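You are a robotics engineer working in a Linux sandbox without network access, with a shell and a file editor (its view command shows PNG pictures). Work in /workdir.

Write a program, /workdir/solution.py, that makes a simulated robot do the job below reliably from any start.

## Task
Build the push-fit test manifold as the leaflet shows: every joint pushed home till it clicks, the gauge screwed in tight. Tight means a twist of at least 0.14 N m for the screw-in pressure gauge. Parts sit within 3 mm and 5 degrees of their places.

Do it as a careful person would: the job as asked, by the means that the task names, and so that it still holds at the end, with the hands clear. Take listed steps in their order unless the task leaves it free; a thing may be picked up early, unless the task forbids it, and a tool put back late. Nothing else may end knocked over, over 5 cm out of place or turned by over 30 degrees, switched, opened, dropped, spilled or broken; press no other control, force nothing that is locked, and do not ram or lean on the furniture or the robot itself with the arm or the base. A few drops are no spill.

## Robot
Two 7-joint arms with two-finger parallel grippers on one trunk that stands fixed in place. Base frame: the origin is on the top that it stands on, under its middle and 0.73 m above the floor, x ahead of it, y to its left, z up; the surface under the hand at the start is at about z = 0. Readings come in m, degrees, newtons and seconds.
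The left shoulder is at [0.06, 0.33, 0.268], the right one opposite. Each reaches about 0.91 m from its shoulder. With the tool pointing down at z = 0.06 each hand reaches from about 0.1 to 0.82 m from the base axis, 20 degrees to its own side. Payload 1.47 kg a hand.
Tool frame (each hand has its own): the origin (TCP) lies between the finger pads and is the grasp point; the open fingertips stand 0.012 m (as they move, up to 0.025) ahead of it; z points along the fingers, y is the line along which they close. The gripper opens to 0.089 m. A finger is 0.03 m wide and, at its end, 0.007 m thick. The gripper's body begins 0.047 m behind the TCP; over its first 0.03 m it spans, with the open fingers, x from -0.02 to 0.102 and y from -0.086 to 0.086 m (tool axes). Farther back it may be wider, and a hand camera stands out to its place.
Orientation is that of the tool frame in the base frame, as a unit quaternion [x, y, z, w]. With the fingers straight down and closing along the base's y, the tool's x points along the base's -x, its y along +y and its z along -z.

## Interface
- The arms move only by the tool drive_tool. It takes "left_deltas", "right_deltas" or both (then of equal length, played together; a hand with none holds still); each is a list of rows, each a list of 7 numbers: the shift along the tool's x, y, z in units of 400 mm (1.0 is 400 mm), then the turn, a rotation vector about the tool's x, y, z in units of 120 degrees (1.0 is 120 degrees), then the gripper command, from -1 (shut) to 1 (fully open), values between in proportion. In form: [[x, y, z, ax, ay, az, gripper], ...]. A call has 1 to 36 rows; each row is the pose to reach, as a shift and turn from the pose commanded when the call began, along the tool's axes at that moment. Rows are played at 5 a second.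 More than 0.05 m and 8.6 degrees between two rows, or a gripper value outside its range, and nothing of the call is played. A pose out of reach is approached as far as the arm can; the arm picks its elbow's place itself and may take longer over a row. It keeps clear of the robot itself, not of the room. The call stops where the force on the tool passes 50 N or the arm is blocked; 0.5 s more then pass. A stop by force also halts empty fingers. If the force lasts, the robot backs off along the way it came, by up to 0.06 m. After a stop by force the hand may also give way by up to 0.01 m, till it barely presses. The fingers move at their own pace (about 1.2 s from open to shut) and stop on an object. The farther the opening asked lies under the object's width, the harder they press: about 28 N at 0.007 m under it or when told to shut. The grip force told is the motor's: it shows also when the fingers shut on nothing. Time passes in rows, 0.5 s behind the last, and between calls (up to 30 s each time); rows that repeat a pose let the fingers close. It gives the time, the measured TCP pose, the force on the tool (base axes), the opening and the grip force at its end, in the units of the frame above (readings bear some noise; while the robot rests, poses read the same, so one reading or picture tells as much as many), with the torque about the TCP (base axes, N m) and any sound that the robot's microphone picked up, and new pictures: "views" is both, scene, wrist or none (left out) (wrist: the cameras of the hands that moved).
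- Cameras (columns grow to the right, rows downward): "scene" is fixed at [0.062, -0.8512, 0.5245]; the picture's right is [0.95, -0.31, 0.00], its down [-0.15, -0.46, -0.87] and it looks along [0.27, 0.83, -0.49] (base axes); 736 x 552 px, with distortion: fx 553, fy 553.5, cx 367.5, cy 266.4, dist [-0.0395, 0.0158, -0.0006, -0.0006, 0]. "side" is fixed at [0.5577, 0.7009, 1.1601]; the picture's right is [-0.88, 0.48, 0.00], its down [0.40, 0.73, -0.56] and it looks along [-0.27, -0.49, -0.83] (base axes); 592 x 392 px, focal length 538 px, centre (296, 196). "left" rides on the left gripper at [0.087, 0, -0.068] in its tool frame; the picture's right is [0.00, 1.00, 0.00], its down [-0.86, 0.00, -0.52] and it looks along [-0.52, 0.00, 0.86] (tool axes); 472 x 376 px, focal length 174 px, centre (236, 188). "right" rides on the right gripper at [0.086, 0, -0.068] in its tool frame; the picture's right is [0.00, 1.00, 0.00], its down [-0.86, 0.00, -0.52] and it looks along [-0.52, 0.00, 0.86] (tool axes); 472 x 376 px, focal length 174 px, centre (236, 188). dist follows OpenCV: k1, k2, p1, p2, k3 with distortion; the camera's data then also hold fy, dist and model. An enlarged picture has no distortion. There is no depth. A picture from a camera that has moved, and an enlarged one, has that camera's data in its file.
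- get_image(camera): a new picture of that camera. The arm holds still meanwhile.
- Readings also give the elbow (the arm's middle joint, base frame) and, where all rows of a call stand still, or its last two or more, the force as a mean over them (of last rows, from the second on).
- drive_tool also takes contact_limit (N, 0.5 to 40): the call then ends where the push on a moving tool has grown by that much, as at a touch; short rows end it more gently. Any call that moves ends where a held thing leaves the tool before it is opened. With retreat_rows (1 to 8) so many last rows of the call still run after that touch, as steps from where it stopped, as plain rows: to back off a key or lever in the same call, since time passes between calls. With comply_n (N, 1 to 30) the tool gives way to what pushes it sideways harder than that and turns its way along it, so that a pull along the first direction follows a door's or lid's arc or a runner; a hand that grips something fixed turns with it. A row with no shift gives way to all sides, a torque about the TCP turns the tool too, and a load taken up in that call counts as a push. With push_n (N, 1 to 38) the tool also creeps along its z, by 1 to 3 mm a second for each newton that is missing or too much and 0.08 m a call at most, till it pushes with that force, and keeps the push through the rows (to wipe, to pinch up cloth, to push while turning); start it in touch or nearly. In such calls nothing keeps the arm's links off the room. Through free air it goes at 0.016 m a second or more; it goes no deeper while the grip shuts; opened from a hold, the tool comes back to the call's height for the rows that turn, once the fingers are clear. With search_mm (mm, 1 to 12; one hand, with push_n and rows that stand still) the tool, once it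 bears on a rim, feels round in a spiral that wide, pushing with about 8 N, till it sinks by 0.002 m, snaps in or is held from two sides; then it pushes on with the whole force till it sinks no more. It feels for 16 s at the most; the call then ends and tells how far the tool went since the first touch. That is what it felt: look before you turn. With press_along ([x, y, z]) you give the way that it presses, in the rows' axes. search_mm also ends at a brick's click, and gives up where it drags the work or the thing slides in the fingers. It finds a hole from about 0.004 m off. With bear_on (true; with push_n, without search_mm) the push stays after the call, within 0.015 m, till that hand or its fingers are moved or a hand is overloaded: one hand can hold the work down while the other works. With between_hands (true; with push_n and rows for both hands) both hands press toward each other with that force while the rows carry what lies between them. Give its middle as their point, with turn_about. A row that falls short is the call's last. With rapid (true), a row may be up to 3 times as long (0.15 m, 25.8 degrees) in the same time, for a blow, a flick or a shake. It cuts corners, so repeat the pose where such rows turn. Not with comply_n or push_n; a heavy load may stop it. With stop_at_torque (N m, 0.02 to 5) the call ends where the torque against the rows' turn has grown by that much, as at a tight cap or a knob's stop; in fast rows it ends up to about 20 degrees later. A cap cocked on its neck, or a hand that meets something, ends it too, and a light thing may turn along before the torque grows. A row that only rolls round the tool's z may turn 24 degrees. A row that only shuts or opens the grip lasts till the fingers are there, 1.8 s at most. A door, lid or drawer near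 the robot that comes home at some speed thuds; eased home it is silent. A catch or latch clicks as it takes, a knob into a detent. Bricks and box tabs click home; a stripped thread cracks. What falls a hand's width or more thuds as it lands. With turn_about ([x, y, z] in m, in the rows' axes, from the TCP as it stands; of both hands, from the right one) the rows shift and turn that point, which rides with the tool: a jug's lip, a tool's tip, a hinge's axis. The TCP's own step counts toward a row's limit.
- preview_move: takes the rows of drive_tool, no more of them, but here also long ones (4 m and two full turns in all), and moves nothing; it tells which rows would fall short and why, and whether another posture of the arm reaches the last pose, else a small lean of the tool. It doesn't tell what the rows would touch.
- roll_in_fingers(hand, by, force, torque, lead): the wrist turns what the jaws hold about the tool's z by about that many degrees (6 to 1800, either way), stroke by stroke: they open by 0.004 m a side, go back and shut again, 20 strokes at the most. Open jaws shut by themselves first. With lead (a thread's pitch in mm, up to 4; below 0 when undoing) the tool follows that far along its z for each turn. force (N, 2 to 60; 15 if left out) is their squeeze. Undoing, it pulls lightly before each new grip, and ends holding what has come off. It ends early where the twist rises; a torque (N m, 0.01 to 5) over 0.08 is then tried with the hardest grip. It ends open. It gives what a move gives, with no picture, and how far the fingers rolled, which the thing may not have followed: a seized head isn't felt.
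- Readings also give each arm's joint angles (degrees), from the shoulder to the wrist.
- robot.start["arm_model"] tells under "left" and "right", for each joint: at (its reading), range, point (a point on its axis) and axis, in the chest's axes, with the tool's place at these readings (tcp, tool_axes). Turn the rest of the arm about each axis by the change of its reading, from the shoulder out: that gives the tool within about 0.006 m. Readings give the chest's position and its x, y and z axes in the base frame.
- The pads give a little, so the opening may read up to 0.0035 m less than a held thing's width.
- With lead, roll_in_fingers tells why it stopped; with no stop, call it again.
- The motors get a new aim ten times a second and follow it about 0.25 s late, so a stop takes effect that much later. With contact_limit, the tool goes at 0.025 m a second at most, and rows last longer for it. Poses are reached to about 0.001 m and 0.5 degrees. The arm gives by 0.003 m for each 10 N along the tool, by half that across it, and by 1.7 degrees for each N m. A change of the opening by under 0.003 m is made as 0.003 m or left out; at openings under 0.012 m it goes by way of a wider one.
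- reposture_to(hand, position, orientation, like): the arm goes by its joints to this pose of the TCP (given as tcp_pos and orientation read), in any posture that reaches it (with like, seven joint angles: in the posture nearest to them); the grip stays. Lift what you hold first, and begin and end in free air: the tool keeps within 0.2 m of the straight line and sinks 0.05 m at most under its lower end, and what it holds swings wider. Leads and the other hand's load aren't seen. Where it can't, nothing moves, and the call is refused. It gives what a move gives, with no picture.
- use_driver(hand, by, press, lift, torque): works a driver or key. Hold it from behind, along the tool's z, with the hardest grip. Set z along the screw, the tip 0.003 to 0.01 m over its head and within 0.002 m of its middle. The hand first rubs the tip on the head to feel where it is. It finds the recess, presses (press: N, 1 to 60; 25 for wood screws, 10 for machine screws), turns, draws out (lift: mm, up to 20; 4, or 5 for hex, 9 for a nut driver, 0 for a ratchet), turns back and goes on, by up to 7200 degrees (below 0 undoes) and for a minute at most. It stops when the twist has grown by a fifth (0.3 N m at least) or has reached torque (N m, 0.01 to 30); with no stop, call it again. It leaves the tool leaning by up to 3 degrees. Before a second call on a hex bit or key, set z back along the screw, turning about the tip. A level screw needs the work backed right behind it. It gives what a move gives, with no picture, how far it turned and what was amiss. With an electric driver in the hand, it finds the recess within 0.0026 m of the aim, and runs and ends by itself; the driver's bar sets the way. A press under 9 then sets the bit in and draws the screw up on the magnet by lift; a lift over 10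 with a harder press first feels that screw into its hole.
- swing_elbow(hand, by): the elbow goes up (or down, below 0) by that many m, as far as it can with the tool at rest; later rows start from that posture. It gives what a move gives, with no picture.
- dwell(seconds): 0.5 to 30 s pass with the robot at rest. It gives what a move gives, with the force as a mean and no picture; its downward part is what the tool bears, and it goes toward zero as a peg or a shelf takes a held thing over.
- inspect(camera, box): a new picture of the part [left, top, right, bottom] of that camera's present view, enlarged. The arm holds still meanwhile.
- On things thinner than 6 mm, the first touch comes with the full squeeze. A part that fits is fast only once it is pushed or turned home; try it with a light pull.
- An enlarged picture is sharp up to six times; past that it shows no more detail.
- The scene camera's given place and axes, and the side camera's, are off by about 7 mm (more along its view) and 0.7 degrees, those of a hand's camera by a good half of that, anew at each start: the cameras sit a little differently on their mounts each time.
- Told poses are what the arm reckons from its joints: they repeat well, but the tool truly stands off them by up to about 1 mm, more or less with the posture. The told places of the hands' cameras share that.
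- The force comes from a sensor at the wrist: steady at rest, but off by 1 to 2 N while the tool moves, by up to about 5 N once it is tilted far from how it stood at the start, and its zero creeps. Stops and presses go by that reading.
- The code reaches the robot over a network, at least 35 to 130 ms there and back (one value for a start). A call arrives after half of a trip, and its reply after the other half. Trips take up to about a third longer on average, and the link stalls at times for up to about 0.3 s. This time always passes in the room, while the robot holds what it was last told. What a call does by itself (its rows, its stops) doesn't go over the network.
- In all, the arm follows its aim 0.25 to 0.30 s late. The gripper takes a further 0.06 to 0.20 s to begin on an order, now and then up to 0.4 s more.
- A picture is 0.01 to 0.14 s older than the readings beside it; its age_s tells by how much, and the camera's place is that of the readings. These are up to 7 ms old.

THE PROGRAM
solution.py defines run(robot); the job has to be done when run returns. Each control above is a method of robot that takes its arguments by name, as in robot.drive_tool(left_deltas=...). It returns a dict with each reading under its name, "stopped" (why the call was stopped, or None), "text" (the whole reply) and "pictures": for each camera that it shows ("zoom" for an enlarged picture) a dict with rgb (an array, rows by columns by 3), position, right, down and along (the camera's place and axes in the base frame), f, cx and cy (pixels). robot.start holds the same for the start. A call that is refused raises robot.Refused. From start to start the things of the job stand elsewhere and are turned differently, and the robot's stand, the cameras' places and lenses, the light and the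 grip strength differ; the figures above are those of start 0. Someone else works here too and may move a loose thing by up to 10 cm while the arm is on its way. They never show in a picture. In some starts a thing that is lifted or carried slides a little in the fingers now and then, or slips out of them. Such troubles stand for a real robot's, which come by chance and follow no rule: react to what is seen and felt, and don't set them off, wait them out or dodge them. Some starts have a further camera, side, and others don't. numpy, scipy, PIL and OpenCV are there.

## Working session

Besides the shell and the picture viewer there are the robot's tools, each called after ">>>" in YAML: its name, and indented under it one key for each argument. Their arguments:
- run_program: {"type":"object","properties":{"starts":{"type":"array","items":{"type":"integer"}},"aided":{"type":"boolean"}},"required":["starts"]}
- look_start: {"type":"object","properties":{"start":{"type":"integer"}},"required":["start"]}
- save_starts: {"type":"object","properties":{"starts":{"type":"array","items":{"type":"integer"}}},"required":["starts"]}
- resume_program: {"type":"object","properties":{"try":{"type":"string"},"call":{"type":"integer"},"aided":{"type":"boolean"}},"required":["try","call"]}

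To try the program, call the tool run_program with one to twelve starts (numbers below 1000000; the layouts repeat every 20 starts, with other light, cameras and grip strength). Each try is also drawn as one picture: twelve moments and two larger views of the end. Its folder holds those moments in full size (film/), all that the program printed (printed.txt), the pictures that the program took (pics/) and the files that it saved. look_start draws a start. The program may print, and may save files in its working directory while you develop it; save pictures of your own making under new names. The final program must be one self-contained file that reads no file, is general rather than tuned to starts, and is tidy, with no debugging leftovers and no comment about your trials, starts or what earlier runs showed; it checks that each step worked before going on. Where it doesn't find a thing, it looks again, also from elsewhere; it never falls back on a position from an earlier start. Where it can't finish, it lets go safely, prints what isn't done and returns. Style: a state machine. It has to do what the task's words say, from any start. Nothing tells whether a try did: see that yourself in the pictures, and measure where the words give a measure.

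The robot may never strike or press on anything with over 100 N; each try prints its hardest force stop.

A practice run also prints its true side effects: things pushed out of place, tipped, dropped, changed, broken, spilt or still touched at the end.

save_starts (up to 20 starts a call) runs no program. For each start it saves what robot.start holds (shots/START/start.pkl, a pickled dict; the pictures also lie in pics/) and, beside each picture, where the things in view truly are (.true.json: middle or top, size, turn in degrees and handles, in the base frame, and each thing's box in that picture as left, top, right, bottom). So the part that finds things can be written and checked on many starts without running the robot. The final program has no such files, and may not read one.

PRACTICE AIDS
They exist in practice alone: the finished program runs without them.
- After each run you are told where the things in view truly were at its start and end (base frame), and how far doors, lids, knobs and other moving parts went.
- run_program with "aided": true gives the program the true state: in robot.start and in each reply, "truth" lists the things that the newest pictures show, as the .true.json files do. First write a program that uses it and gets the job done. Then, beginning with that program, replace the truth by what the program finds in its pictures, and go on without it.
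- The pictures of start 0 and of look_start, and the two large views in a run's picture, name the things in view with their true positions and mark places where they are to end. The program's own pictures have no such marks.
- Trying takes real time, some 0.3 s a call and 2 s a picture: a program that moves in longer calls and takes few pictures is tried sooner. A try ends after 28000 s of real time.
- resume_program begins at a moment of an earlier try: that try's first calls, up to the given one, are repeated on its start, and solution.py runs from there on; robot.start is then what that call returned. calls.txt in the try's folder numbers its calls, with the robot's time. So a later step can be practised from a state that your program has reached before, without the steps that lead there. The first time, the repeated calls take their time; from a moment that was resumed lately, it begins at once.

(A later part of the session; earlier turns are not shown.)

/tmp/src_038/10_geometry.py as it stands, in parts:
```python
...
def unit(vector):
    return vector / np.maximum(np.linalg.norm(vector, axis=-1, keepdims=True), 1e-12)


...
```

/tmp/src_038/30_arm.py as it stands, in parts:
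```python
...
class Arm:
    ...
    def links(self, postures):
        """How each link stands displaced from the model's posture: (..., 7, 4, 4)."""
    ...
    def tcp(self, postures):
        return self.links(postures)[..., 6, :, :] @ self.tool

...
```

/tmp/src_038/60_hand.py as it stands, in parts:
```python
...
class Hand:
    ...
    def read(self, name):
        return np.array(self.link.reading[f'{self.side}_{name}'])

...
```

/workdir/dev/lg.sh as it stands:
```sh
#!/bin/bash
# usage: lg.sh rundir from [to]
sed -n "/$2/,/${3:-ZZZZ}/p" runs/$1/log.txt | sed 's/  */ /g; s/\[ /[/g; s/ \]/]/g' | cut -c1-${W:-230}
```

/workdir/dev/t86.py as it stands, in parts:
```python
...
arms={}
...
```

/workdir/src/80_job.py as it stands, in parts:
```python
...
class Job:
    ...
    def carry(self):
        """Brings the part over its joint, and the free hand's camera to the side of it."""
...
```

View /workdir/view/a.png

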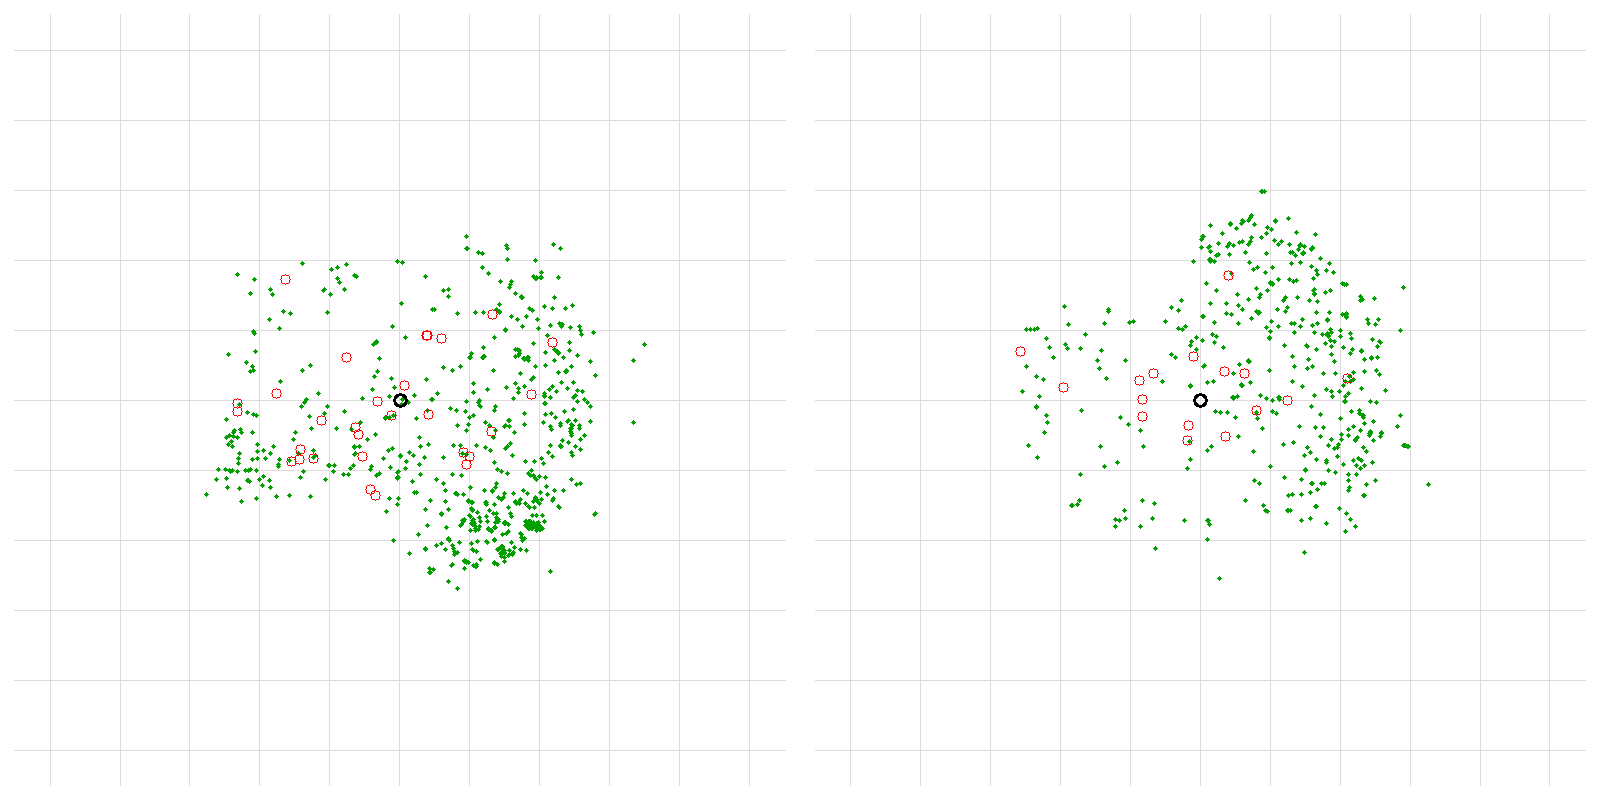

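```bash
cd /workdir; cat > dev/t88.py <<'E'
exec(open('t86.py').read().split('im=np.full')[0])
def feat(r,k):
    a=arms[(r['d'],r['side'])]; e=r[k+'_el']-a.shoulder; w=r[k+'_wr']-a.shoulder
    o=e-unit(w)*(e@unit(w))
    T=a.tcp(np.radians(r[k]))[:3,3]-a.shoulder
    o2=e-unit(T)*(e@unit(T))
    return dict(up=o[2],upT=o2[2],ez=e[2],ew=e[2]-w[2],eT=e[2]-T[2],j2=r[k][1]/300)
sel=[r for r in pts if abs(r['like'][1])>=15]
bad=np.array([r['off']>=10 for r in sel])
F=[feat(r,'like') for r in sel]; G=[feat(r,'b') for r in sel]
for key in F[0]:
    v=np.array([f[key] for f in F]); g=np.array([f[key] for f in G])
    print(key,'rejected',np.percentile(v[bad],[0,10,50,90,100]).round(3),'accepted',np.percentile(v[~bad],[0,0.2,1,5,50]).round(3),'subst',np.percentile(g[bad],[0,10,50,100]).round(3))
im=np.full((800,1400,3),255,np.uint8)
def P(x,y): return (int(400+x*3000),int(600-y*1000))
for g in np.arange(-0.5,0.51,0.05):
    cv2.line(im,P(g,-.55),P(g,.55),(220,220,220) if abs(g)>.01 else (0,0,0)); cv2.line(im,P(-.55,g),P(.55,g),(220,220,220) if abs(g)>.01 else (0,0,0))
for f,b in zip(F,bad):
    if not b: cv2.circle(im,P(f['up'],f['ez']),2,(0,160,0),-1)
for f,g,b in zip(F,G,bad):
    if b: cv2.circle(im,P(f['up'],f['ez']),5,(0,0,255),1); cv2.line(im,P(f['up'],f['ez']),P(g['up'],g['ez']),(255,150,0))
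cv2.imwrite('/workdir/view/a.png',im)
E
cd dev; time python t88.py | cut -c1-400
```

```text
up rejected [-0.117 -0.052  0.004  0.05   0.124] accepted [-0.068 -0.035 -0.007  0.054  0.124] subst [-0.028  0.     0.043  0.119]
upT rejected [-0.002  0.036  0.128  0.203  0.243] accepted [-0.014  0.021  0.057  0.151  0.242] subst [-0.053  0.039  0.146  0.222]
ez rejected [-0.033  0.116  0.181  0.223  0.235] accepted [0.023 0.038 0.089 0.149 0.275] subst [0.095 0.185 0.232 0.29 ]
ew rejected [-0.35  -0.312 -0.246 -0.188 -0.062] accepted [-0.349 -0.33  -0.281 -0.176 -0.017] subst [-0.304 -0.291 -0.211 -0.11 ]
eT rejected [-0.401 -0.259 -0.109 -0.041 -0.027] accepted [-0.495 -0.301 -0.167  0.003  0.209] subst [-0.385 -0.213 -0.049  0.047]
j2 rejected [-0.354 -0.256 -0.208 -0.17   0.234] accepted [-0.307 -0.297 -0.257 -0.186 -0.094] subst [-0.271 -0.203 -0.162  0.167]
real	0m2.240s
user	0m2.348s
sys	0m0.079s
```

View /workdir/view/a.png

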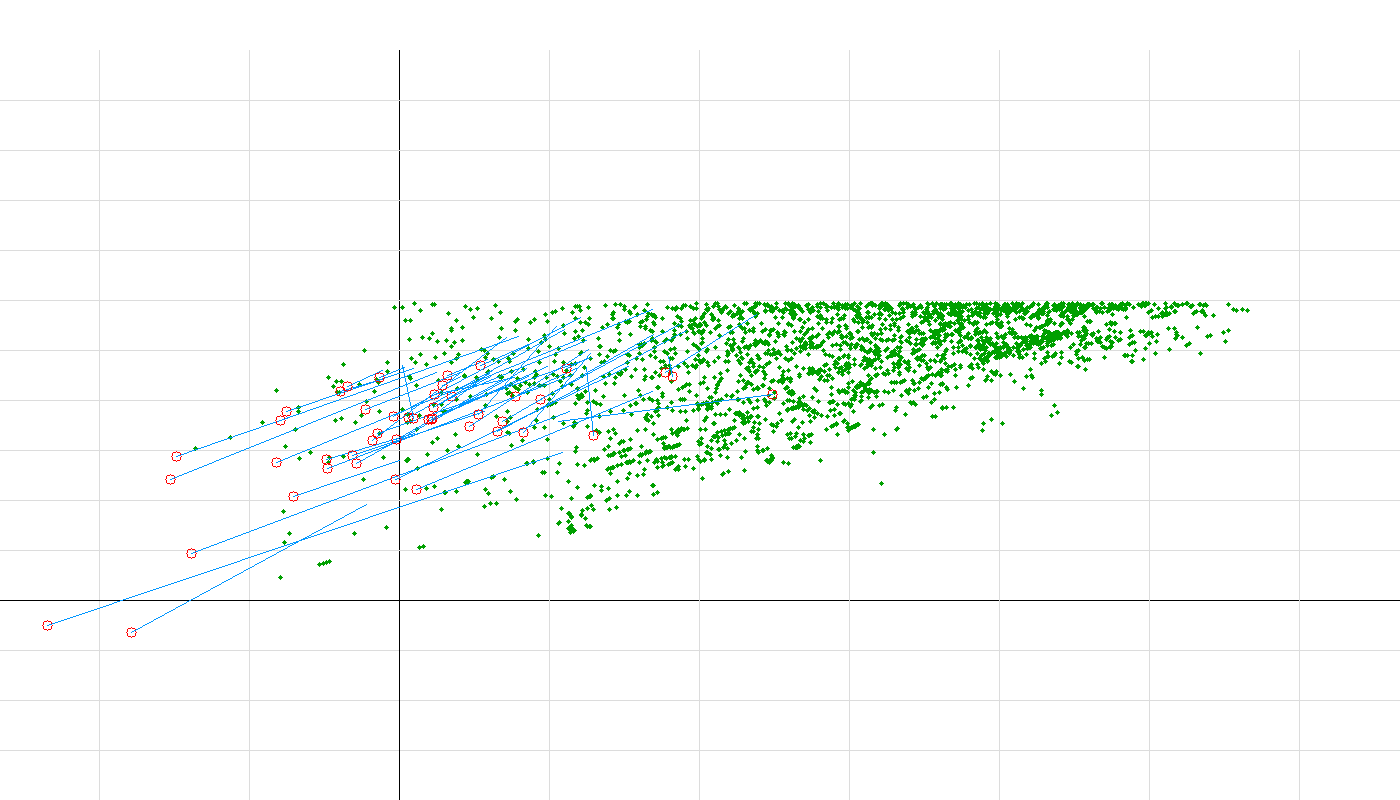

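```bash
cd /workdir; cat > dev/t89.py <<'E'
exec(open('t86.py').read().split('im=np.full')[0])
def feat(r,k):
    a=arms[(r['d'],r['side'])]
    L=a.links(np.radians(r['a'])); e0=carry(L[2],a.points[3]); T0=a.tcp(np.radians(r['a']))[:3,3]
    e=r[k+'_el']; T=a.tcp(np.radians(r[k]))[:3,3]
    return dict(de=e[2]-e0[2],dT=T[2]-T0[2],eT=e[2]-T[2],ez=e[2],T=T[2])
sel=[r for r in pts if abs(r['like'][1])>=15]
bad=np.array([r['off']>=10 for r in sel])
F=[feat(r,'like') for r in sel]; G=[feat(r,'b') for r in sel]
im=np.full((800,1600,3),255,np.uint8)
for k,key in enumerate(('dT','eT')):
    def P(x,y): return (int(400+800*k+x*750),int(400-y*1700))
    for g in np.arange(-0.5,0.51,0.05):
        cv2.line(im,P(g,-.55),P(g,.55),(220,220,220) if abs(g)>.01 else (0,0,0)); cv2.line(im,P(-.5,g),P(.5,g),(220,220,220) if abs(g)>.01 else (0,0,0))
    for f,b in zip(F,bad):
        if not b: cv2.circle(im,P(f[key],f['de']),2,(0,160,0),-1)
    for f,g,b in zip(F,G,bad):
        if b: cv2.circle(im,P(f[key],f['de']),5,(0,0,255),1); cv2.line(im,P(f[key],f['de']),P(g[key],g['de']),(255,150,0))
cv2.imwrite('/workdir/view/a.png',im)
E
cd dev; time python t89.py | cut -c1-400
```

```text
real	0m1.793s
user	0m1.955s
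sys	0m0.032s
```

View /workdir/view/a.png

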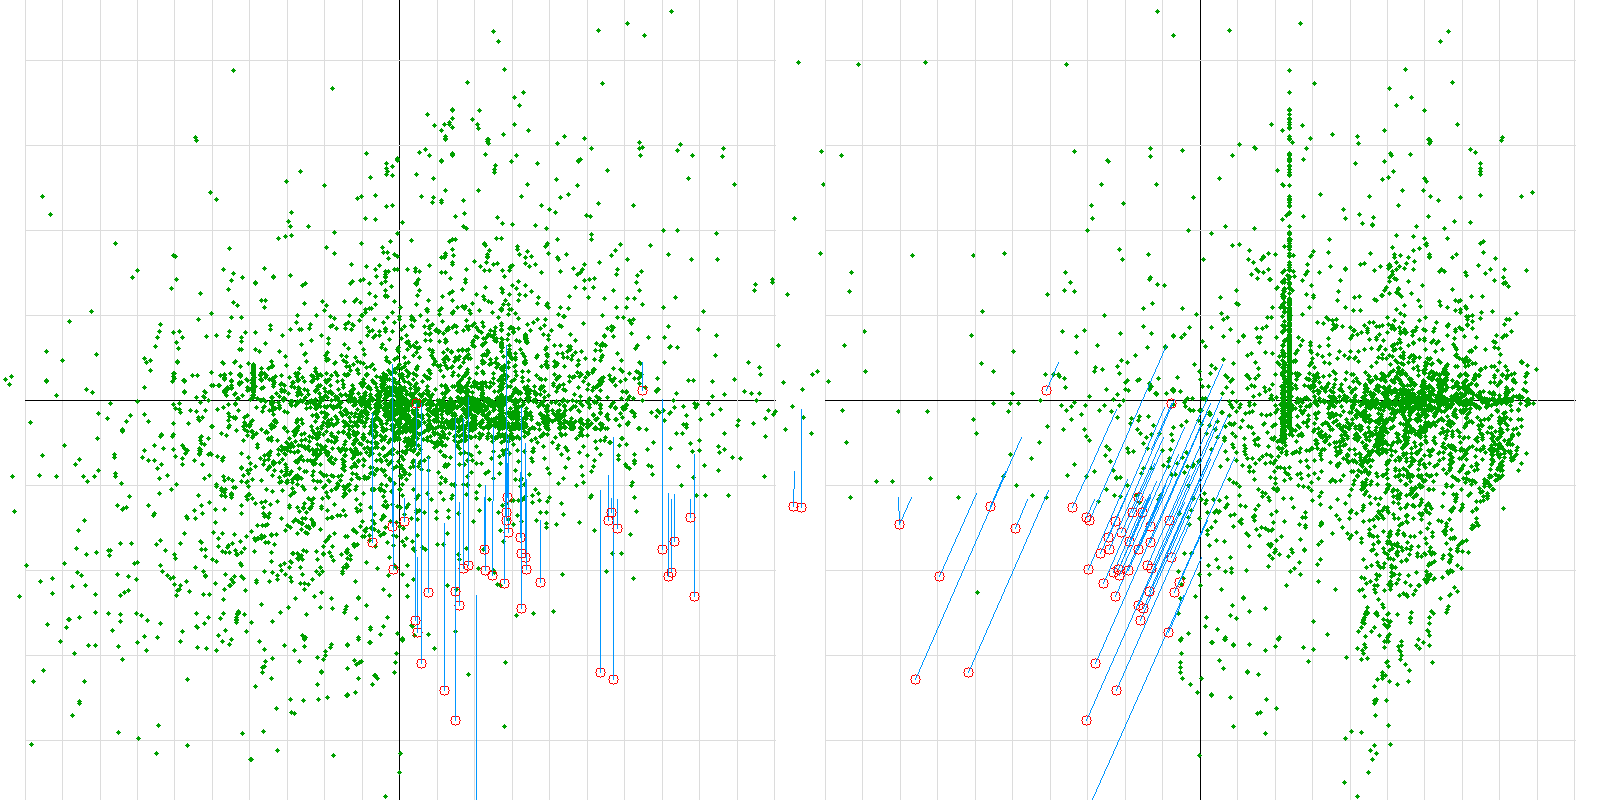

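```bash
cd /workdir; cat > dev/t90.py <<'E'
exec(open('t86.py').read().split('im=np.full')[0])
sel=[r for r in pts if abs(r['like'][1])>=15]
bad=np.array([r['off']>=10 for r in sel])
def feat(r,k):
    a=arms[(r['d'],r['side'])]
    way=np.radians(np.linspace(r['a'],r[k],15)); L=a.links(way)
    e=(L[:,2,:3,:3]@a.points[3]+L[:,2,:3,3])[:,2]; T=a.tcp(way)[:,2,3]
    return e[-1]-min(e[0],T[-1]), e.min()-min(e[0],T[-1]), e[-1]-e[0], e[-1]-T[-1]
F=np.array([feat(r,'like') for r in sel])
for j in (0,1):
    print('rejected',np.sort(F[bad,j])[::-1][:12].round(3)); print('accepted',np.sort(F[~bad,j])[:25].round(3))
for r,f,b in zip(sel,F,bad):
    if b and f[0]>-0.05 or not b and f[0]<-0.058: print(b,r['d'],r['k'],f.round(3),round(r['off']),round(r['dt'],1),r['a'].round().astype(int),r['like'].round().astype(int),r['b'].round().astype(int))
E
cd dev; time python t90.py | cut -c1-300; cat ../src/70_planner.py
```

```text
rejected [ 0.005 -0.002 -0.027 -0.033 -0.038 -0.04  -0.041 -0.057 -0.063 -0.063 -0.064 -0.065]
accepted [-0.113 -0.06  -0.06  -0.058 -0.057 -0.057 -0.056 -0.056 -0.056 -0.055 -0.053 -0.053 -0.05  -0.05  -0.048 -0.046 -0.046 -0.046 -0.046 -0.045 -0.045 -0.044 -0.043 -0.042 -0.041]
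rejected [ 0.    -0.002 -0.027 -0.033 -0.038 -0.04  -0.041 -0.057 -0.063 -0.063 -0.064 -0.065]
accepted [-0.113 -0.06  -0.06  -0.058 -0.057 -0.057 -0.056 -0.056 -0.056 -0.055 -0.053 -0.053 -0.05  -0.05  -0.048 -0.046 -0.046 -0.046 -0.046 -0.045 -0.045 -0.044 -0.043 -0.042 -0.041]
True 032_start154 450 [-0.027 -0.027 -0.108 -0.027] 11 2.3 [ 85 -51  51 145  22  83 115] [ 48 -78  38 120  22 114  89] [ 59 -70  39 121  17 110  99]
False 032_start154 593 [-0.06  -0.06  -0.06  -0.081] 2 1.9 [ 76 -31 -14 119  14 114 -14] [ 95 -53  -5  98  19 127 -17] [ 93 -53  -5  98  20 128 -19]
True 032_start154 598 [-0.04  -0.04  -0.071 -0.04 ] 46 5.8 [116 -51  50 152  29  88 -28] [ 56 -72  10 123  20 119  20] [102 -66   5 125   5 110  56]
True 032_start154 606 [ 0.005  0.     0.005 -0.205] 14 1.9 [ 82 -50  39 122   7 109 107] [ 90 -50  26  99 -43  96  85] [104 -45  25  98 -52 104  91]
True 032_start154 942 [-0.041 -0.041 -0.137 -0.041] 27 3.7 [-44 -29   1 109  -7 113 150] [ 40 -70  24 121  22 106 127] [ 68 -60  21 122   8 100 148]
True 032_start170 342 [-0.038 -0.038 -0.093 -0.038] 131 8.5 [  68  -40    0  148  -25   53 -125] [  24  -66    2  145  -18   55 -138] [ -36  -48   19  117 -146  -62   -8]
False 034_start196 1468 [-0.06  -0.06  -0.06  -0.136] 1 1.7 [ 80 -46  42 117  14 106 113] [ 62 -65  -4 105   6 110 126] [ 60 -65  -4 106   7 110 125]
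False 034_start196 1477 [-0.113 -0.113 -0.113 -0.297] 1 1.9 [ 84 -56  30  81  -6  85 138] [ 43 -83  -1 137  13  46 111] [ 42 -83  -1 137  14  46 111]
True 037_start220 615 [-0.033 -0.033 -0.113 -0.033] 147 6.7 [-43 -30   0 109  -7 112 150] [ 50 -66   0 137  14  72 158] [110 -44 -17 112 154 -74  21]
True 037_start224 155 [-0.002 -0.002 -0.002 -0.038] 74 3.7 [ 16 -56  14 136 126 -93 -82] [ 36 -56   3 149  72  24  11] [111 -62 -23 134 106 -42 -46]


# ---------------------------------------------------------------------------
# Planning: how to hold a part, with which hand, and from which side to mount it
# ---------------------------------------------------------------------------

LIFT = 0.10         # how long the way out from a part is
HOVER = 0.015       # the gap between a held part and its joint while they are lined up
DRAW_BACK = 0.05    # how far the fingers draw back from a mounted part
STAGING, AWKWARD = 2.8, 4.0     # the cost of setting a part down on the way, and of a move that is hard to get to


@dataclass(eq=False)
class Grasp:
    pose: np.ndarray    # the tool in the part's frame, before any roll about the part's axis
    width: float
    pitch: float        # the tool's pitch when the part stands upright; None if it holds the part's two ends
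    cost: float
    aside: float = 0.0  # how far the pads' middle stands off the axis when one pad lies on the lever


@dataclass
class Move:
    """A hand's way to a goal: by its joints to a posture above, and from there straight down."""
    hand: Hand
    goal: np.ndarray
    above: np.ndarray
    posture: np.ndarray
    cost: float
    opening: float = 0.0
    grasp: Grasp = None
    then: 'Move' = None     # for a pick: the mounting or setting down that can follow it
    staging: bool = False   # for a pick: the part has to be set down and taken anew

    def is_like(self, others):
        return any(other.hand is self.hand and np.abs(self.posture - other.posture).max() < 0.5 for other in others)

    def follow(self, part, planned):
        """Goes along with the part from its planned pose to its present one. Gives how far, in metres and degrees."""
        change = (part.pose if has_lever(part) else rolled_like(part.pose, planned)) @ inverse(planned)
        self.goal, self.above = change @ self.goal, way_out(change @ self.goal, LIFT)
        return np.linalg.norm(carry(change, part.middle()) - part.middle()), np.linalg.norm(rotation_vector(change))


def cheapest_first(moves):
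    return sorted(moves, key=lambda move: move.cost)


def grasps_of(part):
    """Ways to lay the pads on the part. The bite is how far a pad reaches past the part's axis."""
    grasps, steps = [], np.arange(-50, 50, 0.5)
    for (first, last, radius, aside), pitch in itertools.product(part.grips, range(-180, 180, 15)):
        tip, upright = fingertip(2 * radius * MM) / MM, tool_pose((0, 0, 0), 0, pitch)
        axis, side = upright[2, :3], upright[0, :3] * (1 if upright[0, 2] >= 0 else -1)
        farthest = max(np.dot(side, (x, 0, z)) for x in (-15, 15) for z in (tip, tip - 37))
        for bite in sorted({min(15, part.radius / MM - 1.8), min(15, max(5.7, part.radius / MM - 5)), 15, 20}):
            line = side * (farthest - bite) + np.outer(steps, axis)
            chord = line[(np.abs(line[:, 0]) <= 15) & (line[:, 2] <= tip) & (line[:, 2] >= tip - 37)]
            half = len(chord) / 4
            for height in np.arange(first - 10, last + 14.1, max(2.0, (last - first) / 15)) if half else ():
                low, high = max(height - half, first), min(height + half, last)
                if high - low >= 9:
                    origin = chord.mean(0) - height * axis
                    cost = 0.4 * (1 - min(high - low, 20) / 20) + 0.006 * (low + high) / 2 + 0.015 * abs(bite - 15)
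                    cost += 0.003 * abs(height - (low + high) / 2)
                    grasps.append(Grasp(upright @ shift(*-origin * MM), 2 * radius * MM, pitch, cost, aside * MM))
    if part.length < 0.076 and not is_gauge(part):
        across = shift(z=part.length / 2) @ turn('y', -90) @ turn('z', 90) @ shift(z=-fingertip(part.length))
        for bite, off in itertools.product((part.radius - 0.002, part.radius / 2, 0.002), np.arange(-12, 13, 4) * MM):
            grasps.append(Grasp(across @ shift(x=off, z=bite), part.length, None, 1.0 - 10 * bite + 40 * abs(off)))
    return grasps


def downward(tools):
    """Which tool poses suit work on the table: fingers well down, and closing nearly level."""
    return (tools[..., 2, 2] < -0.55) & (np.abs(tools[..., 2, 1]) < 0.38)


def rolls_of(pose):
    """Rolls about a part's axis; for a lying part, one of them turns its x straight up."""
    first = bearing(pose[2, :2]) if abs(pose[2, 2]) < 0.9 else -bearing(pose[:2, 0]) * np.sign(pose[2, 2])
    return np.array([turn('z', first + roll) for roll in range(0, 360, 15)])


def nearby(solids, place, distance):
    return [solid for solid in solids if gap([solid], place[None], 0.0, distance) < distance]


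def eye_point(target, azimuth, slant, distance):
    return target + distance * (turn('z', azimuth) @ turn('y', slant))[:3, 2]


def in_sight(solids, eyes, points, beyond, margin):
    """For each eye, whether its line to the point is clear, from so far beyond the point on."""
    lengths = np.linalg.norm(eyes - points, axis=1)
    steps = np.geomspace(beyond + 0.02, lengths + 0.02, 40).T - 0.02
    lines = np.reshape(points, (-1, 1, 3)) + steps[..., None] * unit(eyes - points)[:, None]
    return gap(solids, lines, margin, 0.005) > 0


class Planner:
    def __init__(self, bench, hands):
        self.bench, self.hands = bench, hands
        self.grasps = {name: grasps_of(part) for name, part in bench.parts.items()}
        self.random = np.random.default_rng(1)
        self.failed, self.barred = [], []       # moves that have failed once, and those not to be tried again
        self.awkward = []                       # moves with no easy way to them

    def note_failure(self, move):
        (self.barred if move.is_like(self.failed) else self.failed).append(move)

    def start_afresh(self):
        self.failed, self.barred, self.awkward = [], [], []

    def obstacles(self, hand, *without):
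        """The other arm counts where it rests, or, if it holds a part, with room to mount it and draw back."""
        other = hand.other
        solids = self.bench.solids(*without)
        if other.load is None:
            return solids + other.solids(other.rest)
        seated = lifted(other.pose, -HOVER - 0.025)
        postures, _ = other.arm.solve(np.array([seated, seated @ shift(z=-DRAW_BACK)]), np.array([other.posture] * 2))
        return solids + [solid for posture in (other.posture, *postures) for solid in other.solids(posture)]

    def reach(self, hand, goals, costs, lift, opening, load=None, without=(), margin=0.0, draw_back=0.0):
        """The feasible moves to the goals, cheapest first. The load's spheres count only above the goal."""
        if not len(goals):
            return []
        arm, solids, gripper = hand.arm, self.obstacles(hand, *without), gripper_spheres(opening)
        postures, index = arm.postures_for(goals)
        stations = [(goals, gripper)] + [(goals @ shift(z=-draw_back), gripper)] * (draw_back > 0)
        loaded = gripper if load is None else np.vstack([gripper, load])
        heights = (RISE, (RISE + lift) / 2, lift) if lift >= RISE else (lift,) if lift else ()
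        stations += [(way_out(goals, height), loaded) for height in heights]
        strain, room = np.zeros(len(index)), np.ones(len(index))
        for poses, spheres in stations:
            if not len(index):
                return []
            before, (postures, arrived) = postures, arm.solve(poses[index], postures, 4)
            clearance = arm.clearance(postures, solids, spheres)
            keep = arrived & arm.comfortable(postures) & (clearance > margin)
            keep &= np.abs(postures - before).max(1) < 0.45
            strain, room = np.maximum(strain, arm.strain(postures))[keep], np.minimum(room, clearance)[keep]
            postures, index, clearance = postures[keep], index[keep], clearance[keep]
        total = np.asarray(costs)[index] + strain + 15 * np.maximum(0, 0.02 - clearance)
        total += 0.06 * np.abs(postures - hand.posture).max(1) + 30 * np.maximum(0, 0.008 - room) * (load is not None)
        moves = [Move(hand, goals[k], way_out(goals[k], lift), posture, cost, opening, k)
                 for k, posture, cost in zip(index, postures, total)]
        for move in moves:
            move.cost += AWKWARD * move.is_like(self.awkward)
        return cheapest_first(move for move in moves if not move.is_like(self.barred))

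    def is_easy(self, pick, part):
        """Whether ways to the pick and on from it are found without much trying. Notes a move that has none."""
        hand, held = pick.hand, load_spheres(part, inverse(pick.goal) @ part.pose)
        for start, move, spheres, without in (
                (hand.rest, pick, gripper_spheres(pick.opening), ()),
                (pick.posture, pick.then, np.vstack([gripper_spheres(pick.grasp.width), held]), (part,))):
            finder = Wayfinder(hand.arm, np.array([start, move.posture]), self.obstacles(hand, *without), spheres, 0.02)
            if not move.is_like(self.awkward) and finder.find(self.random, 50, True) is None:
                self.awkward.append(move)
                return False
        return True

    def perch(self, hand, x, ys):
        """A move to high above the table on the hand's own side, at the first of the distances ys that will do."""
        outward = np.sign(hand.arm.shoulder[1])
        goals = np.array([tool_pose((x, outward * y, height), outward * yaw, 14)
                          for y in ys for height in (0.43, 0.47) for yaw in (15, 30, 45)])
        moves = self.reach(hand, goals, 0.1 * np.arange(len(goals)), 0, FULL_OPENING, margin=0.01)
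        if not moves:
            raise NoWay(f'no place for the {hand.side} hand to wait')
        return moves[0]

    def mountings(self, hand, part, in_part, width):
        """Moves that bring a part, held by the tool pose in_part, over its joint and down into it."""
        joint, opening, turns = self.bench.joint(part), min(width + 0.012, FULL_OPENING), np.arange(-180, 180, 15)
        tools = np.array([joint.place(-joint.depth, joint.heading + angle) @ in_part for angle in turns])
        solids, free = nearby(self.bench.solids(part), joint.mouth, 0.35), np.ones(len(tools), bool)
        for gripper in (gripper_spheres(width), gripper_spheres(opening)):
            free &= gap(solids, place_spheres(tools, gripper), gripper[:, 3]) > 0.002
        costs = has_lever(part) * (0.5 * (turns != 0) + np.abs(turns) / 200)
        return self.reach(hand, tools[free], costs[free], joint.depth + HOVER, opening,
                          load_spheres(part, inverse(in_part)), (part,), 0.001, DRAW_BACK)

    def pressings(self, part):
        """Moves that bring shut fingers down on the top of a part that stands in its joint."""
        goals = np.array([tool_pose(part.point(part.length + fingertip(0)), yaw) for yaw in range(0, 360, 15)])
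        moves = [move for hand in self.hands
                 for move in self.reach(hand, goals, np.zeros(len(goals)), 0.06, 0.0, without=(part,), margin=0.004)]
        return cheapest_first(moves)

    def turning_picks(self, part, angle):
        """Moves that take a mounted part and leave room to turn it about its axis by the angle."""
        grasps = [grasp for grasp in self.grasps[part.name] if grasp.pitch is not None and not grasp.aside
                  and abs(grasp.pitch) <= (45 if has_lever(part) else 0)]
        moves = []
        for move in self.picks(part, part.pose, grasps, lambda grasp, _: abs(grasp.pitch) / 100)[:150]:
            arm, in_part, postures = move.hand.arm, inverse(part.pose) @ move.goal, move.posture[None]
            arc = [part.pose @ turn('z', step) @ in_part for step in np.linspace(0, angle, 2 + int(abs(angle) / 8))]
            solids, gripper = self.obstacles(move.hand, part), gripper_spheres(move.opening)
            for pose in [way_out(move.goal, RISE)] + arc + [way_out(arc[-1], height) for height in (RISE, LIFT)]:
                postures, arrived = arm.solve(pose[None], postures, 5)
                if not (arrived & arm.comfortable(postures) & (arm.clearance(postures, solids, gripper) > 0.004)).all():
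                    break
            else:
                moves.append(move)
            if len(moves) == 3:
                break
        return moves

    def clear_grasps(self, part, pose, grasps):
        """For a part at the pose: (cost, grasp, tool pose, opening) of the best grasp for each tool direction."""
        rolls = rolls_of(pose)
        asides = np.array([grasp.aside for grasp in grasps])[:, None]
        tools = pose @ rolls[None] @ np.array([grasp.pose for grasp in grasps])[:, None]
        tools[..., :3, 3] += asides[..., None] * pose[:3, 0]
        which, roll = np.nonzero(downward(tools) & ((asides == 0) | (np.abs(tools[..., :3, 1] @ pose[:3, 0]) > 0.88)))
        tools, middle = tools[which, roll], carry(pose, [0, 0, part.length / 2])
        widths = np.array([grasp.width for grasp in grasps])[which]
        own = [solid.moved(pose) for solid in part.solids]
        columns = [solid for hand in self.hands for solid in hand.arm.berth]
        table, *others = self.bench.solids(part) + columns
        others = nearby(others, middle, 0.3)
        costs, openings = np.full(len(tools), np.inf), np.zeros(len(tools))
        for width in np.unique(widths):
            closed = gripper_spheres(width + 0.002)
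            alive = np.flatnonzero(widths == width)
            centres = place_spheres(tools[alive], closed)
            alive = alive[(gap(own, centres, closed[:, 3]) > 0) & (gap([table], centres, closed[:, 3]) > 0.001)]
            centres = place_spheres(tools[alive], closed)
            alive = alive[gap(others, centres, closed[:, 3]) > 0.0005]
            for spare, penalty in ((0.010, 0.0), (0.006, 0.15), (0.0035, 0.4), (0.002, 0.9)):
                opening = min(width + 2 * spare, FULL_OPENING)
                gripper = gripper_spheres(opening)
                clearance = np.minimum.reduce([gap(others + own, place_spheres(lifted(tools[alive], height), gripper),
                                                   gripper[:, 3]) + 0.1 * height for height in (0, 0.012, 0.03)])
                cost = np.where(clearance > 0.0008, penalty + np.maximum(0, 0.004 - clearance) * 150, np.inf)
                better = cost < costs[alive]
                costs[alive[better]], openings[alive[better]] = cost[better], opening
                alive = alive[costs[alive] > 0.15]
        costs += np.array([grasp.cost for grasp in grasps])[which] + 2.0 * np.abs(tools[:, 2, 1])
        wide = gripper_spheres(FULL_OPENING)    # the robot keeps clear of itself as if its fingers stood wide open
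        costs += 150 * (0.01 - gap(nearby(columns, middle, 0.3), place_spheres(tools, wide), wide[:, 3], 0.01))
        best = {}
        for k in np.argsort(costs)[:np.isfinite(costs).sum()]:
            grasp = grasps[which[k]]
            best.setdefault((grasp.pitch, grasp.aside, roll[k]), (costs[k], grasp, tools[k], openings[k]))
        return list(best.values())

    def picks(self, part, pose, grasps, extra_cost):
        """Moves that take the part at the pose by one of the grasps, cheapest first."""
        choices = self.clear_grasps(part, pose, grasps) if grasps else []
        moves = []
        for hand, opening in itertools.product(self.hands, {choice[3] for choice in choices}):
            some = [choice for choice in choices if choice[3] == opening]
            costs = [cost + extra_cost(grasp, tool) for cost, grasp, tool, _ in some]
            goals = np.array([tool for _, _, tool, _ in some])
            for move in self.reach(hand, goals, costs, LIFT, opening, without=(part,)):
                move.grasp = some[move.grasp][1]
                move.cost -= 0.35 * hand.is_near(move)
                moves.append(move)
        return cheapest_first(moves)

    def direct_pick(self, part, pose):
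        """The best way to take the part at the pose so that the same hand can mount it, or None."""
        joint, limit = self.bench.joint(part), 0 if is_gauge(part) else 90
        homes = np.array([joint.place(-joint.depth, joint.heading + angle) for angle in range(0, 360, 45)])
        grasps = [grasp for grasp in self.grasps[part.name] if grasp.pitch is not None and abs(grasp.pitch) <= limit]
        tools = np.array([homes @ grasp.pose for grasp in grasps])
        solids, roomy = nearby(self.bench.solids(part), joint.mouth, 0.12), np.zeros(len(grasps), bool)
        for width in {grasp.width for grasp in grasps}:
            some, closed = np.array([grasp.width == width for grasp in grasps]), gripper_spheres(width)
            roomy[some] = (gap(solids, place_spheres(tools[some], closed), closed[:, 3]) > 0.004).any(1)
        standing = abs(pose[2, 2]) > 0.7

        def tilt_cost(grasp, _):
            return abs(grasp.pitch) / 40 if standing else min(abs(grasp.pitch + 50) / 120, 0.4)

        picks, mountings = [], {}
        for move in self.picks(part, pose, list(itertools.compress(grasps, roomy)), tilt_cost):
            if any(pick.cost < move.cost for pick in picks) or len(mountings) > 24:
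                break
            in_part = inverse(pose) @ move.goal if has_lever(part) else move.grasp.pose
            key = move.hand, in_part.round(3).tobytes()
            if key not in mountings:
                mountings[key] = self.mountings(move.hand, part, in_part, move.grasp.width)[:1]
            picks += [replace(move, cost=move.cost + then.cost, then=then) for then in mountings[key]]
        return min(picks, key=lambda pick: pick.cost, default=None)

    def edge_cost(self, places):
        """Near the table's edge a part may roll off, or against the wall."""
        return 8 * np.maximum(0, 0.22 - self.bench.inland(places))

    def staging_spots(self, part):
        """Free places on the table, the roomiest first."""
        solids = self.bench.solids(part)[1:] + [solid for hand in self.hands for solid in hand.arm.column]
        places = np.array([(x, y, 0.003) for x in np.arange(0.12, 0.6, 0.02) for y in np.arange(-0.56, 0.57, 0.02)])
        places = places[self.bench.inland(places) > 0.1]
        room = gap(solids, places[:, None], 0.0, 0.11)
        reach = np.min([np.abs(np.linalg.norm((places - hand.arm.shoulder)[:, :2], axis=1) - 0.4)
                        for hand in self.hands], axis=0)
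        spots = []
        for k in np.argsort(0.15 * reach + 0.05 * self.edge_cost(places) - room):
            if room[k] > 0.05 and all(np.linalg.norm(places[k] - other) > 0.15 for other in spots):
                spots.append(places[k])
        return spots[:5]

    def placings(self, hand, part, in_part, width, spots):
        """Moves that set a part, held by the tool pose in_part, down at one of the spots."""
        stances = [stance for place in spots for stance in self.bench.staged_stances(part, place)]
        levered, opening = has_lever(part), min(width + 0.016, FULL_OPENING)
        poses = np.reshape([stance @ roll for stance in stances for roll in rolls_of(stance)], (-1, 4, 4))
        tools, gripper = poses @ in_part, gripper_spheres(opening)
        keep = downward(tools) & (np.abs(tools[:, 2, 1]) < 0.13) & ((poses[:, 2, 0] > -0.3) | (not levered))
        poses, tools = poses[keep], tools[keep]
        keep = gap(self.bench.solids(part), place_spheres(tools, gripper), gripper[:, 3]) > -0.001
        poses, tools = poses[keep], tools[keep]
        costs = 1 + tools[:, 2, 2] + levered * np.abs(poses[:, 2, 0]) + 0.5 * (poses[:, 2, 2] < 0.7)
        costs += self.edge_cost(poses[:, :3, 3])
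        return self.reach(hand, tools, costs, LIFT, opening, load_spheres(part, inverse(in_part)), (part,), -0.001)

    def lowerings(self, hand, spots, fall):
        """Moves that bring the held part down however it sits in the fingers; let go, it falls so far at most."""
        part, opening = hand.load, min(hand.span + 0.016, FULL_OPENING)
        load = load_spheres(part, hand.in_tool)
        spheres = np.vstack([gripper_spheres(opening), gripper_spheres(hand.span), load])
        tools = np.reshape([tool_pose(place, yaw, pitch) for place in spots
                            for yaw in range(0, 360, 45) for pitch in range(-54, 55, 6)], (-1, 4, 4))
        tools[:, 2, 3] -= (place_spheres(tools, spheres)[..., 2] - spheres[:, 3]).min(1)
        falls = (tools @ hand.in_tool @ shift(z=part.length / 2))[:, 2, 3] - part.radius
        keep = falls < min(fall, falls.min(initial=1) + 0.005)
        return self.reach(hand, tools[keep], 100 * falls[keep], LIFT, opening, load, (part,), -0.001)

    def stagings(self, hand, fall=0.02):
        """Moves that set the held part down: in one of its stances, or else with a short fall."""
        spots = self.staging_spots(hand.load)
        return (self.placings(hand, hand.load, inverse(hand.in_tool), hand.span, spots)
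                or self.lowerings(hand, spots, fall))

    def useful_stagings(self, hand):
        """Moves that set the held part down so that some hand can take and mount it at its turn, the best first."""
        tried, useful, moves = [], [], self.stagings(hand)
        for move in moves:
            pose = move.goal @ hand.in_tool
            if any(np.linalg.norm((pose - other)[:3, 3]) < 0.07 and pose[:3, 2] @ other[:3, 2] > 0.8
                   for other in tried):
                continue
            tried.append(pose)
            with self.bench.at_turn_of(hand.load):
                follow_up = self.direct_pick(hand.load, pose)
                if follow_up is None and is_gauge(hand.load):
                    follow_up = self.staging_pick(hand.load, pose)
            if follow_up is not None:
                useful.append(replace(move, cost=move.cost + follow_up.cost - 0.35 * hand.is_near(move)))
            if sum(each.cost < AWKWARD for each in useful) > 2 or len(tried) > 14:
                break
        return cheapest_first(useful) or moves

    def staging_pick(self, part, pose):
        """The best way to take the part at the pose if it has to be set down and taken anew, or None."""
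        def tilt_cost(grasp, tool):     # the gauge has to come nearer to standing each time
            return 1 + tool[2, 2] + (abs(grasp.pitch) / 40 if is_gauge(part) else 0)

        spots, tried = self.staging_spots(part), set()
        for move in self.picks(part, pose, self.grasps[part.name], tilt_cost):
            if (move.hand, move.grasp) not in tried and len(tried) < 80:
                tried.add((move.hand, move.grasp))
                for then in self.placings(move.hand, part, inverse(pose) @ move.goal, move.grasp.width, spots):
                    return replace(move, cost=move.cost + STAGING, then=then, staging=True)
        return None

    def best_pick(self, part, to_mount=True):
        """The best way to take the part, to mount it or to set it down elsewhere, or None."""
        for _ in range(6):
            picks = [self.direct_pick(part, part.pose)] if to_mount else [None]
            if picks[0] is None or picks[0].cost > STAGING + 0.3:
                picks.append(self.staging_pick(part, part.pose))
            pick = min(filter(None, picks), key=lambda pick: pick.cost, default=None)
            if pick is None or self.is_easy(pick, part):
                break
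        return pick

    def gets_shut_in(self, part):
        """Whether the part will be hard to take at its turn, when the parts before it stand on the manifold."""
        self.awkward.clear()
        with self.bench.at_turn_of(part):
            pick = self.best_pick(part)
        shut_in = pick is None or bool(self.awkward) or pick.cost > STAGING + 0.3
        self.awkward.clear()
        return shut_in

    def aimings(self, hand, target, eyes, costs):
        """Moves that bring the hand's camera to one of the eyes, facing the target."""
        goals, totals = [], []
        for eye, cost in zip(eyes, costs):
            azimuth, slant = bearing(eye - target), np.degrees(np.arccos(unit(eye - target)[2]))
            for yaw, pitch, more in ((180, 19 - slant, 0), (180, 38 - slant, 0.15), (0, 15 + slant, 0.15)):
                goals.append(tool_pose(eye, azimuth + yaw, pitch) @ shift(*-CAMERA_IN_TOOL[:3, 3]))
                totals.append(cost + more)
        return self.reach(hand, np.array(goals), totals, 0, max(hand.opening, 0.04), margin=0.018)

    def viewpoints(self, hand, target, distance, azimuths, slants):
        """Moves that give a clear view of the target; the first azimuths and slants are preferred."""
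        eyes = np.array([eye_point(target, azimuth, slant, distance + more)
                         for azimuth in azimuths for slant in slants for more in (0, 0.08)])
        costs = np.array([0.02 * i + 0.1 * j + more
                          for i in range(len(azimuths)) for j in range(len(slants)) for more in (0, 0.4)])
        costs += 2 * ~in_sight(self.obstacles(hand) + hand.arm.column, eyes, target, 0.05, 0.012)
        return self.aimings(hand, target, eyes, costs)

    def side_views(self, holder, joint):
        """Moves that let the free hand watch the held part and its joint from across the holder's line of sight."""
        part, watcher = holder.load, holder.other
        grid = np.array(list(itertools.product(range(0, 360, 12), (80, 68, 56, 46), (0.24, 0.33, 0.44))))
        eyes = np.array([eye_point(joint.mouth, *row) for row in grid])
        across = unit(np.cross(UP, eyes - joint.mouth))
        fingers = [solid.moved(holder.pose) for side in (-1, 1) for solid in finger_solids(side, holder.width)]
        solids = self.bench.solids(part, joint.host)[1:] + holder.solids(spare=0)[:-3] + watcher.arm.column + fingers
        radius, seen = min(part.radius, 0.012) - 0.002, {}
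        for height, side in itertools.product((-HOVER - 0.004, 0.002, 0.012, part.length - 0.003), (-1, 1)):
            points = joint.mouth + (HOVER + height) * UP + side * (radius if height > 0 else 0.007) * across
            seen.setdefault(height, []).append(in_sight(solids, eyes, points, 0.002, 0.0))
        mouth, end, nut, top = (np.mean(sides, 0) for sides in seen.values())
        crosswise = np.abs(across @ np.cross(UP, holder.pose[:3, 1]))
        worth = crosswise * mouth * (0.35 * np.sqrt(end) + 0.35 * np.sqrt(nut) + 0.3 * top)
        middle = joint.mouth + (HOVER + 0.015) * UP
        backdrops = middle + (middle - eyes) * middle[2] / (eyes - middle)[:, 2:].clip(0.01)
        pale = self.bench.fixtures['leaflet'].placed_solids() + holder.arm.column
        plain = in_sight(pale, backdrops, middle, 0.03, 0.0)
        plain &= [self.bench.on_table(place) for place in backdrops]    # white parts show best against the table
        costs = 3 * (1 - worth) + 1.5 * grid[:, 2] + 0.005 * (80 - grid[:, 1])
        costs += (0.1 if is_pipe(part) else 0.45) * ~plain
        return self.aimings(watcher, joint.mouth + HOVER * UP, eyes[worth > 0.15], costs[worth > 0.15])
real	0m2.254s
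user	0m2.336s
sys	0m0.111s
```

```bash
cd /workdir; W=260 dev/lg.sh 040_start256 "== seat gauge call" "== approach relief"; grep -h "roll_" runs/03[5-9]_*/log.txt runs/040*/log.txt | grep -o "w 0.*" | head -3
```

```text
== seat gauge call 278
279 drive l 2 t 429.9 [216.6 0.7 249.] F [-0.1 -0.1 -0.3] T [0.03 -0.02 0.] w 0.05 27.2 
 end-mouth [0.6 0.1 3.] aimed [0. 0. 3.] lean 0.2
280 drive l 10 {'contact_limit': 9} t 432.5 [216. 0.2 241.9] F [-0.3 0.3 2.9] T [0.04 -0.05 -0.01] w 0.05 27.1 
 end-mouth [0. -0.4 -4.1] aimed [0. 0. -6.] lean 0.2
== screw gauge call 280
281 repos r 0 t 435.4 [219.3 -520.1 430.1] F [0.6 -0.2 -0.3] T [0.04 0.13 -0.01] w 0.0404 0.0 [-44 -30 0 109 -7 112 150] 
282 drive r 1 t 436.1 [219.7 -520.1 430.] F [0.8 -0.2 -0.2] T [0.04 0.14 0.] w 0.0404 0.1 
283 roll_ l 0 {'by': 1800, 'lead': 1.4, 'torque': 0.2, 'force': 25} t 495.0 [215. -1.1 237.3] F [0. -0.1 0.5] T [0.02 -0.01 -0.02] w 0.0736 0.1 ['fingers rolled: 1030.0', 'strokes: 6']
284 roll_ l 0 {'by': 1800, 'lead': 1.4, 'torque': 0.2, 'force': 25} t 544.5 [215.1 0.7 234.5] F [0. -0.3 0.3] T [0.05 0. 0.] w 0.0744 0.1 the twist at the wrist rose to the torque asked for ['fingers rolled: 388.0', 'strokes: 5', 'stopped: the twist at the wri
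== release gauge call 284
285 drive l 1 t 545.6 [215.1 0.7 234.5] F [0.1 0.1 0.7] T [-0.01 0.01 0.] w 0.0624 0.0 
286 drive l 4 t 547.0 [214.8 1.3 284.8] F [-0.3 0. 0.3] T [0.01 -0.04 -0.01] w 0.0624 0.1 
== check gauge call 286
287 repos l 0 t 549.5 [286.5 0.1 342.4] F [0. -0.3 0.3] T [0.06 -0.03 -0.03] w 0.062 0.1 [40 5 0 94 24 108 42] 
288 drive l 1 t 550.3 [286.3 0.3 342.1] F [-0.1 -0.2 0.] T [0.04 -0.02 -0.01] w 0.0624 0.0 
 fit 60 gauge support 0.59 moved [0.1 1.4 3.8] [-0. 0.6 0.] at [218.1 0.1 195.8] lean 0.6
 fit 60 gauge fitting support 0.70 moved [0. 0. 0.] [0. 0. 0.] at [215.6 0.2 162.] lean 0.0
== take_out gauge call 289
290 repos l 0 t 552.4 [215.7 0.3 328.5] F [0.2 0. 0.8] T [0.01 0.04 0.] w 0.0624 0.1 [62 -22 2 122 1 80 49] 
291 drive l 1 t 553.5 [215.6 0.2 328.5] F [0. -0.1 0.6] T [0.03 0.01 0.] w 0.0704 0.2 
292 drive l 4 t 554.9 [215.5 1. 263.3] F [0.1 -0.4 0.2] T [0.07 0.01 -0.01] w 0.0704 0.1 
293 drive l 1 t 555.6 [216.1 0.1 256.8] F [0.2 0. 0.4] T [0.02 0.03 0.] w 0.0704 0.0 
294 drive l 10 {'contact_limit': 6} t 558.2 [215.7 -0.1 228.1] F [0.1 0. 0.4] T [0. 0.01 0.] w 0.0704 0.0 
295 drive l 1 t 560.1 [215.6 -0.3 228.4] F [-0.1 -0.2 0.5] T [0.02 -0.01 0.] w 0.0496 28.0 
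296 roll_ l 0 {'by': -1800, 'lead': -1.4, 'force': 40} t 628.3 [215.2 -0.3 232.9] F [0.3 -0.1 0.3] T [0.03 0.03 0.] w 0.0732 0.1 ['fingers rolled: -870.0', 'strokes: 6']
297 drive l 1 t 630.2 [215.3 -0.3 233.] F [0. -0.3 0.5] T [0.05 0.01 -0.01] w 0.0496 26.8 
298 drive l 5 {'contact_limit': 12} t 631.6 [215.1 -0.1 233.] F [0.3 -0.5 0.4] T [0. 0.01 0.] w 0.0496 27.7 stopped in row 5 (left hand): the force on the tool changed by as much as was asked; the commanded pose now lies on the row's line, as far along as the 
== release gauge call 298
299 drive l 1 t 632.8 [215.1 -0.1 233.] F [0.1 0. 0.4] T [0.02 0.01 0.] w 0.0704 0.0 
300 drive l 4 t 634.1 [215.3 0. 283.4] F [0.3 0.1 0.5] T [0. 0.03 0.] w 0.0704 0.1 
== check gauge call 300
301 repos l 0 t 636.4 [219.6 520.5 430.] F [-0.1 0. 0.3] T [0.03 -0.04 0.01] w 0.0704 0.1 [-44 -30 1 110 -6 112 150] 
302 drive l 1 t 637.1 [220.1 520.1 429.9] F [0.3 -0.1 0.3] T [0.03 0.02 0.] w 0.0704 0.0 
303 repos r 0 t 640.1 [286. 0.4 341.6] F [2.3 -1.1 -0.1] T [0.11 0.29 -0.09] w 0.0404 0.1 [39 5 1 94 24 108 43] 
304 drive r 1 t 640.9 [286.2 0.1 341.7] F [2.3 -1. -0.1] T [0.11 0.29 -0.09] w 0.0404 0.1 
 fit 61 gauge support 0.42 moved [-0.6 1. 0.8] [-0.4 -0.1 0.] at [217.4 -0.3 192.8] lean 0.5
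 fit 61 gauge fitting support 0.71 moved [0. 0. 0.] [0. 0. 0.] at [215.6 0.2 162.] lean 0.0
== next_step gauge call 305
== search relief valve call 305
== approach relief valve call 305
w 0.0736 0.1   ['fingers rolled: 910.0', 'strokes: 6']
w 0.0731 0.0  the twist at the wrist rose to the torque asked for ['fingers rolled: 503.0', 'strokes: 5', 'stopped: the twist at the wrist rose to the torque asked for']
w 0.0729 0.0   ['fingers rolled: 1010.0', 'strokes: 7']
```

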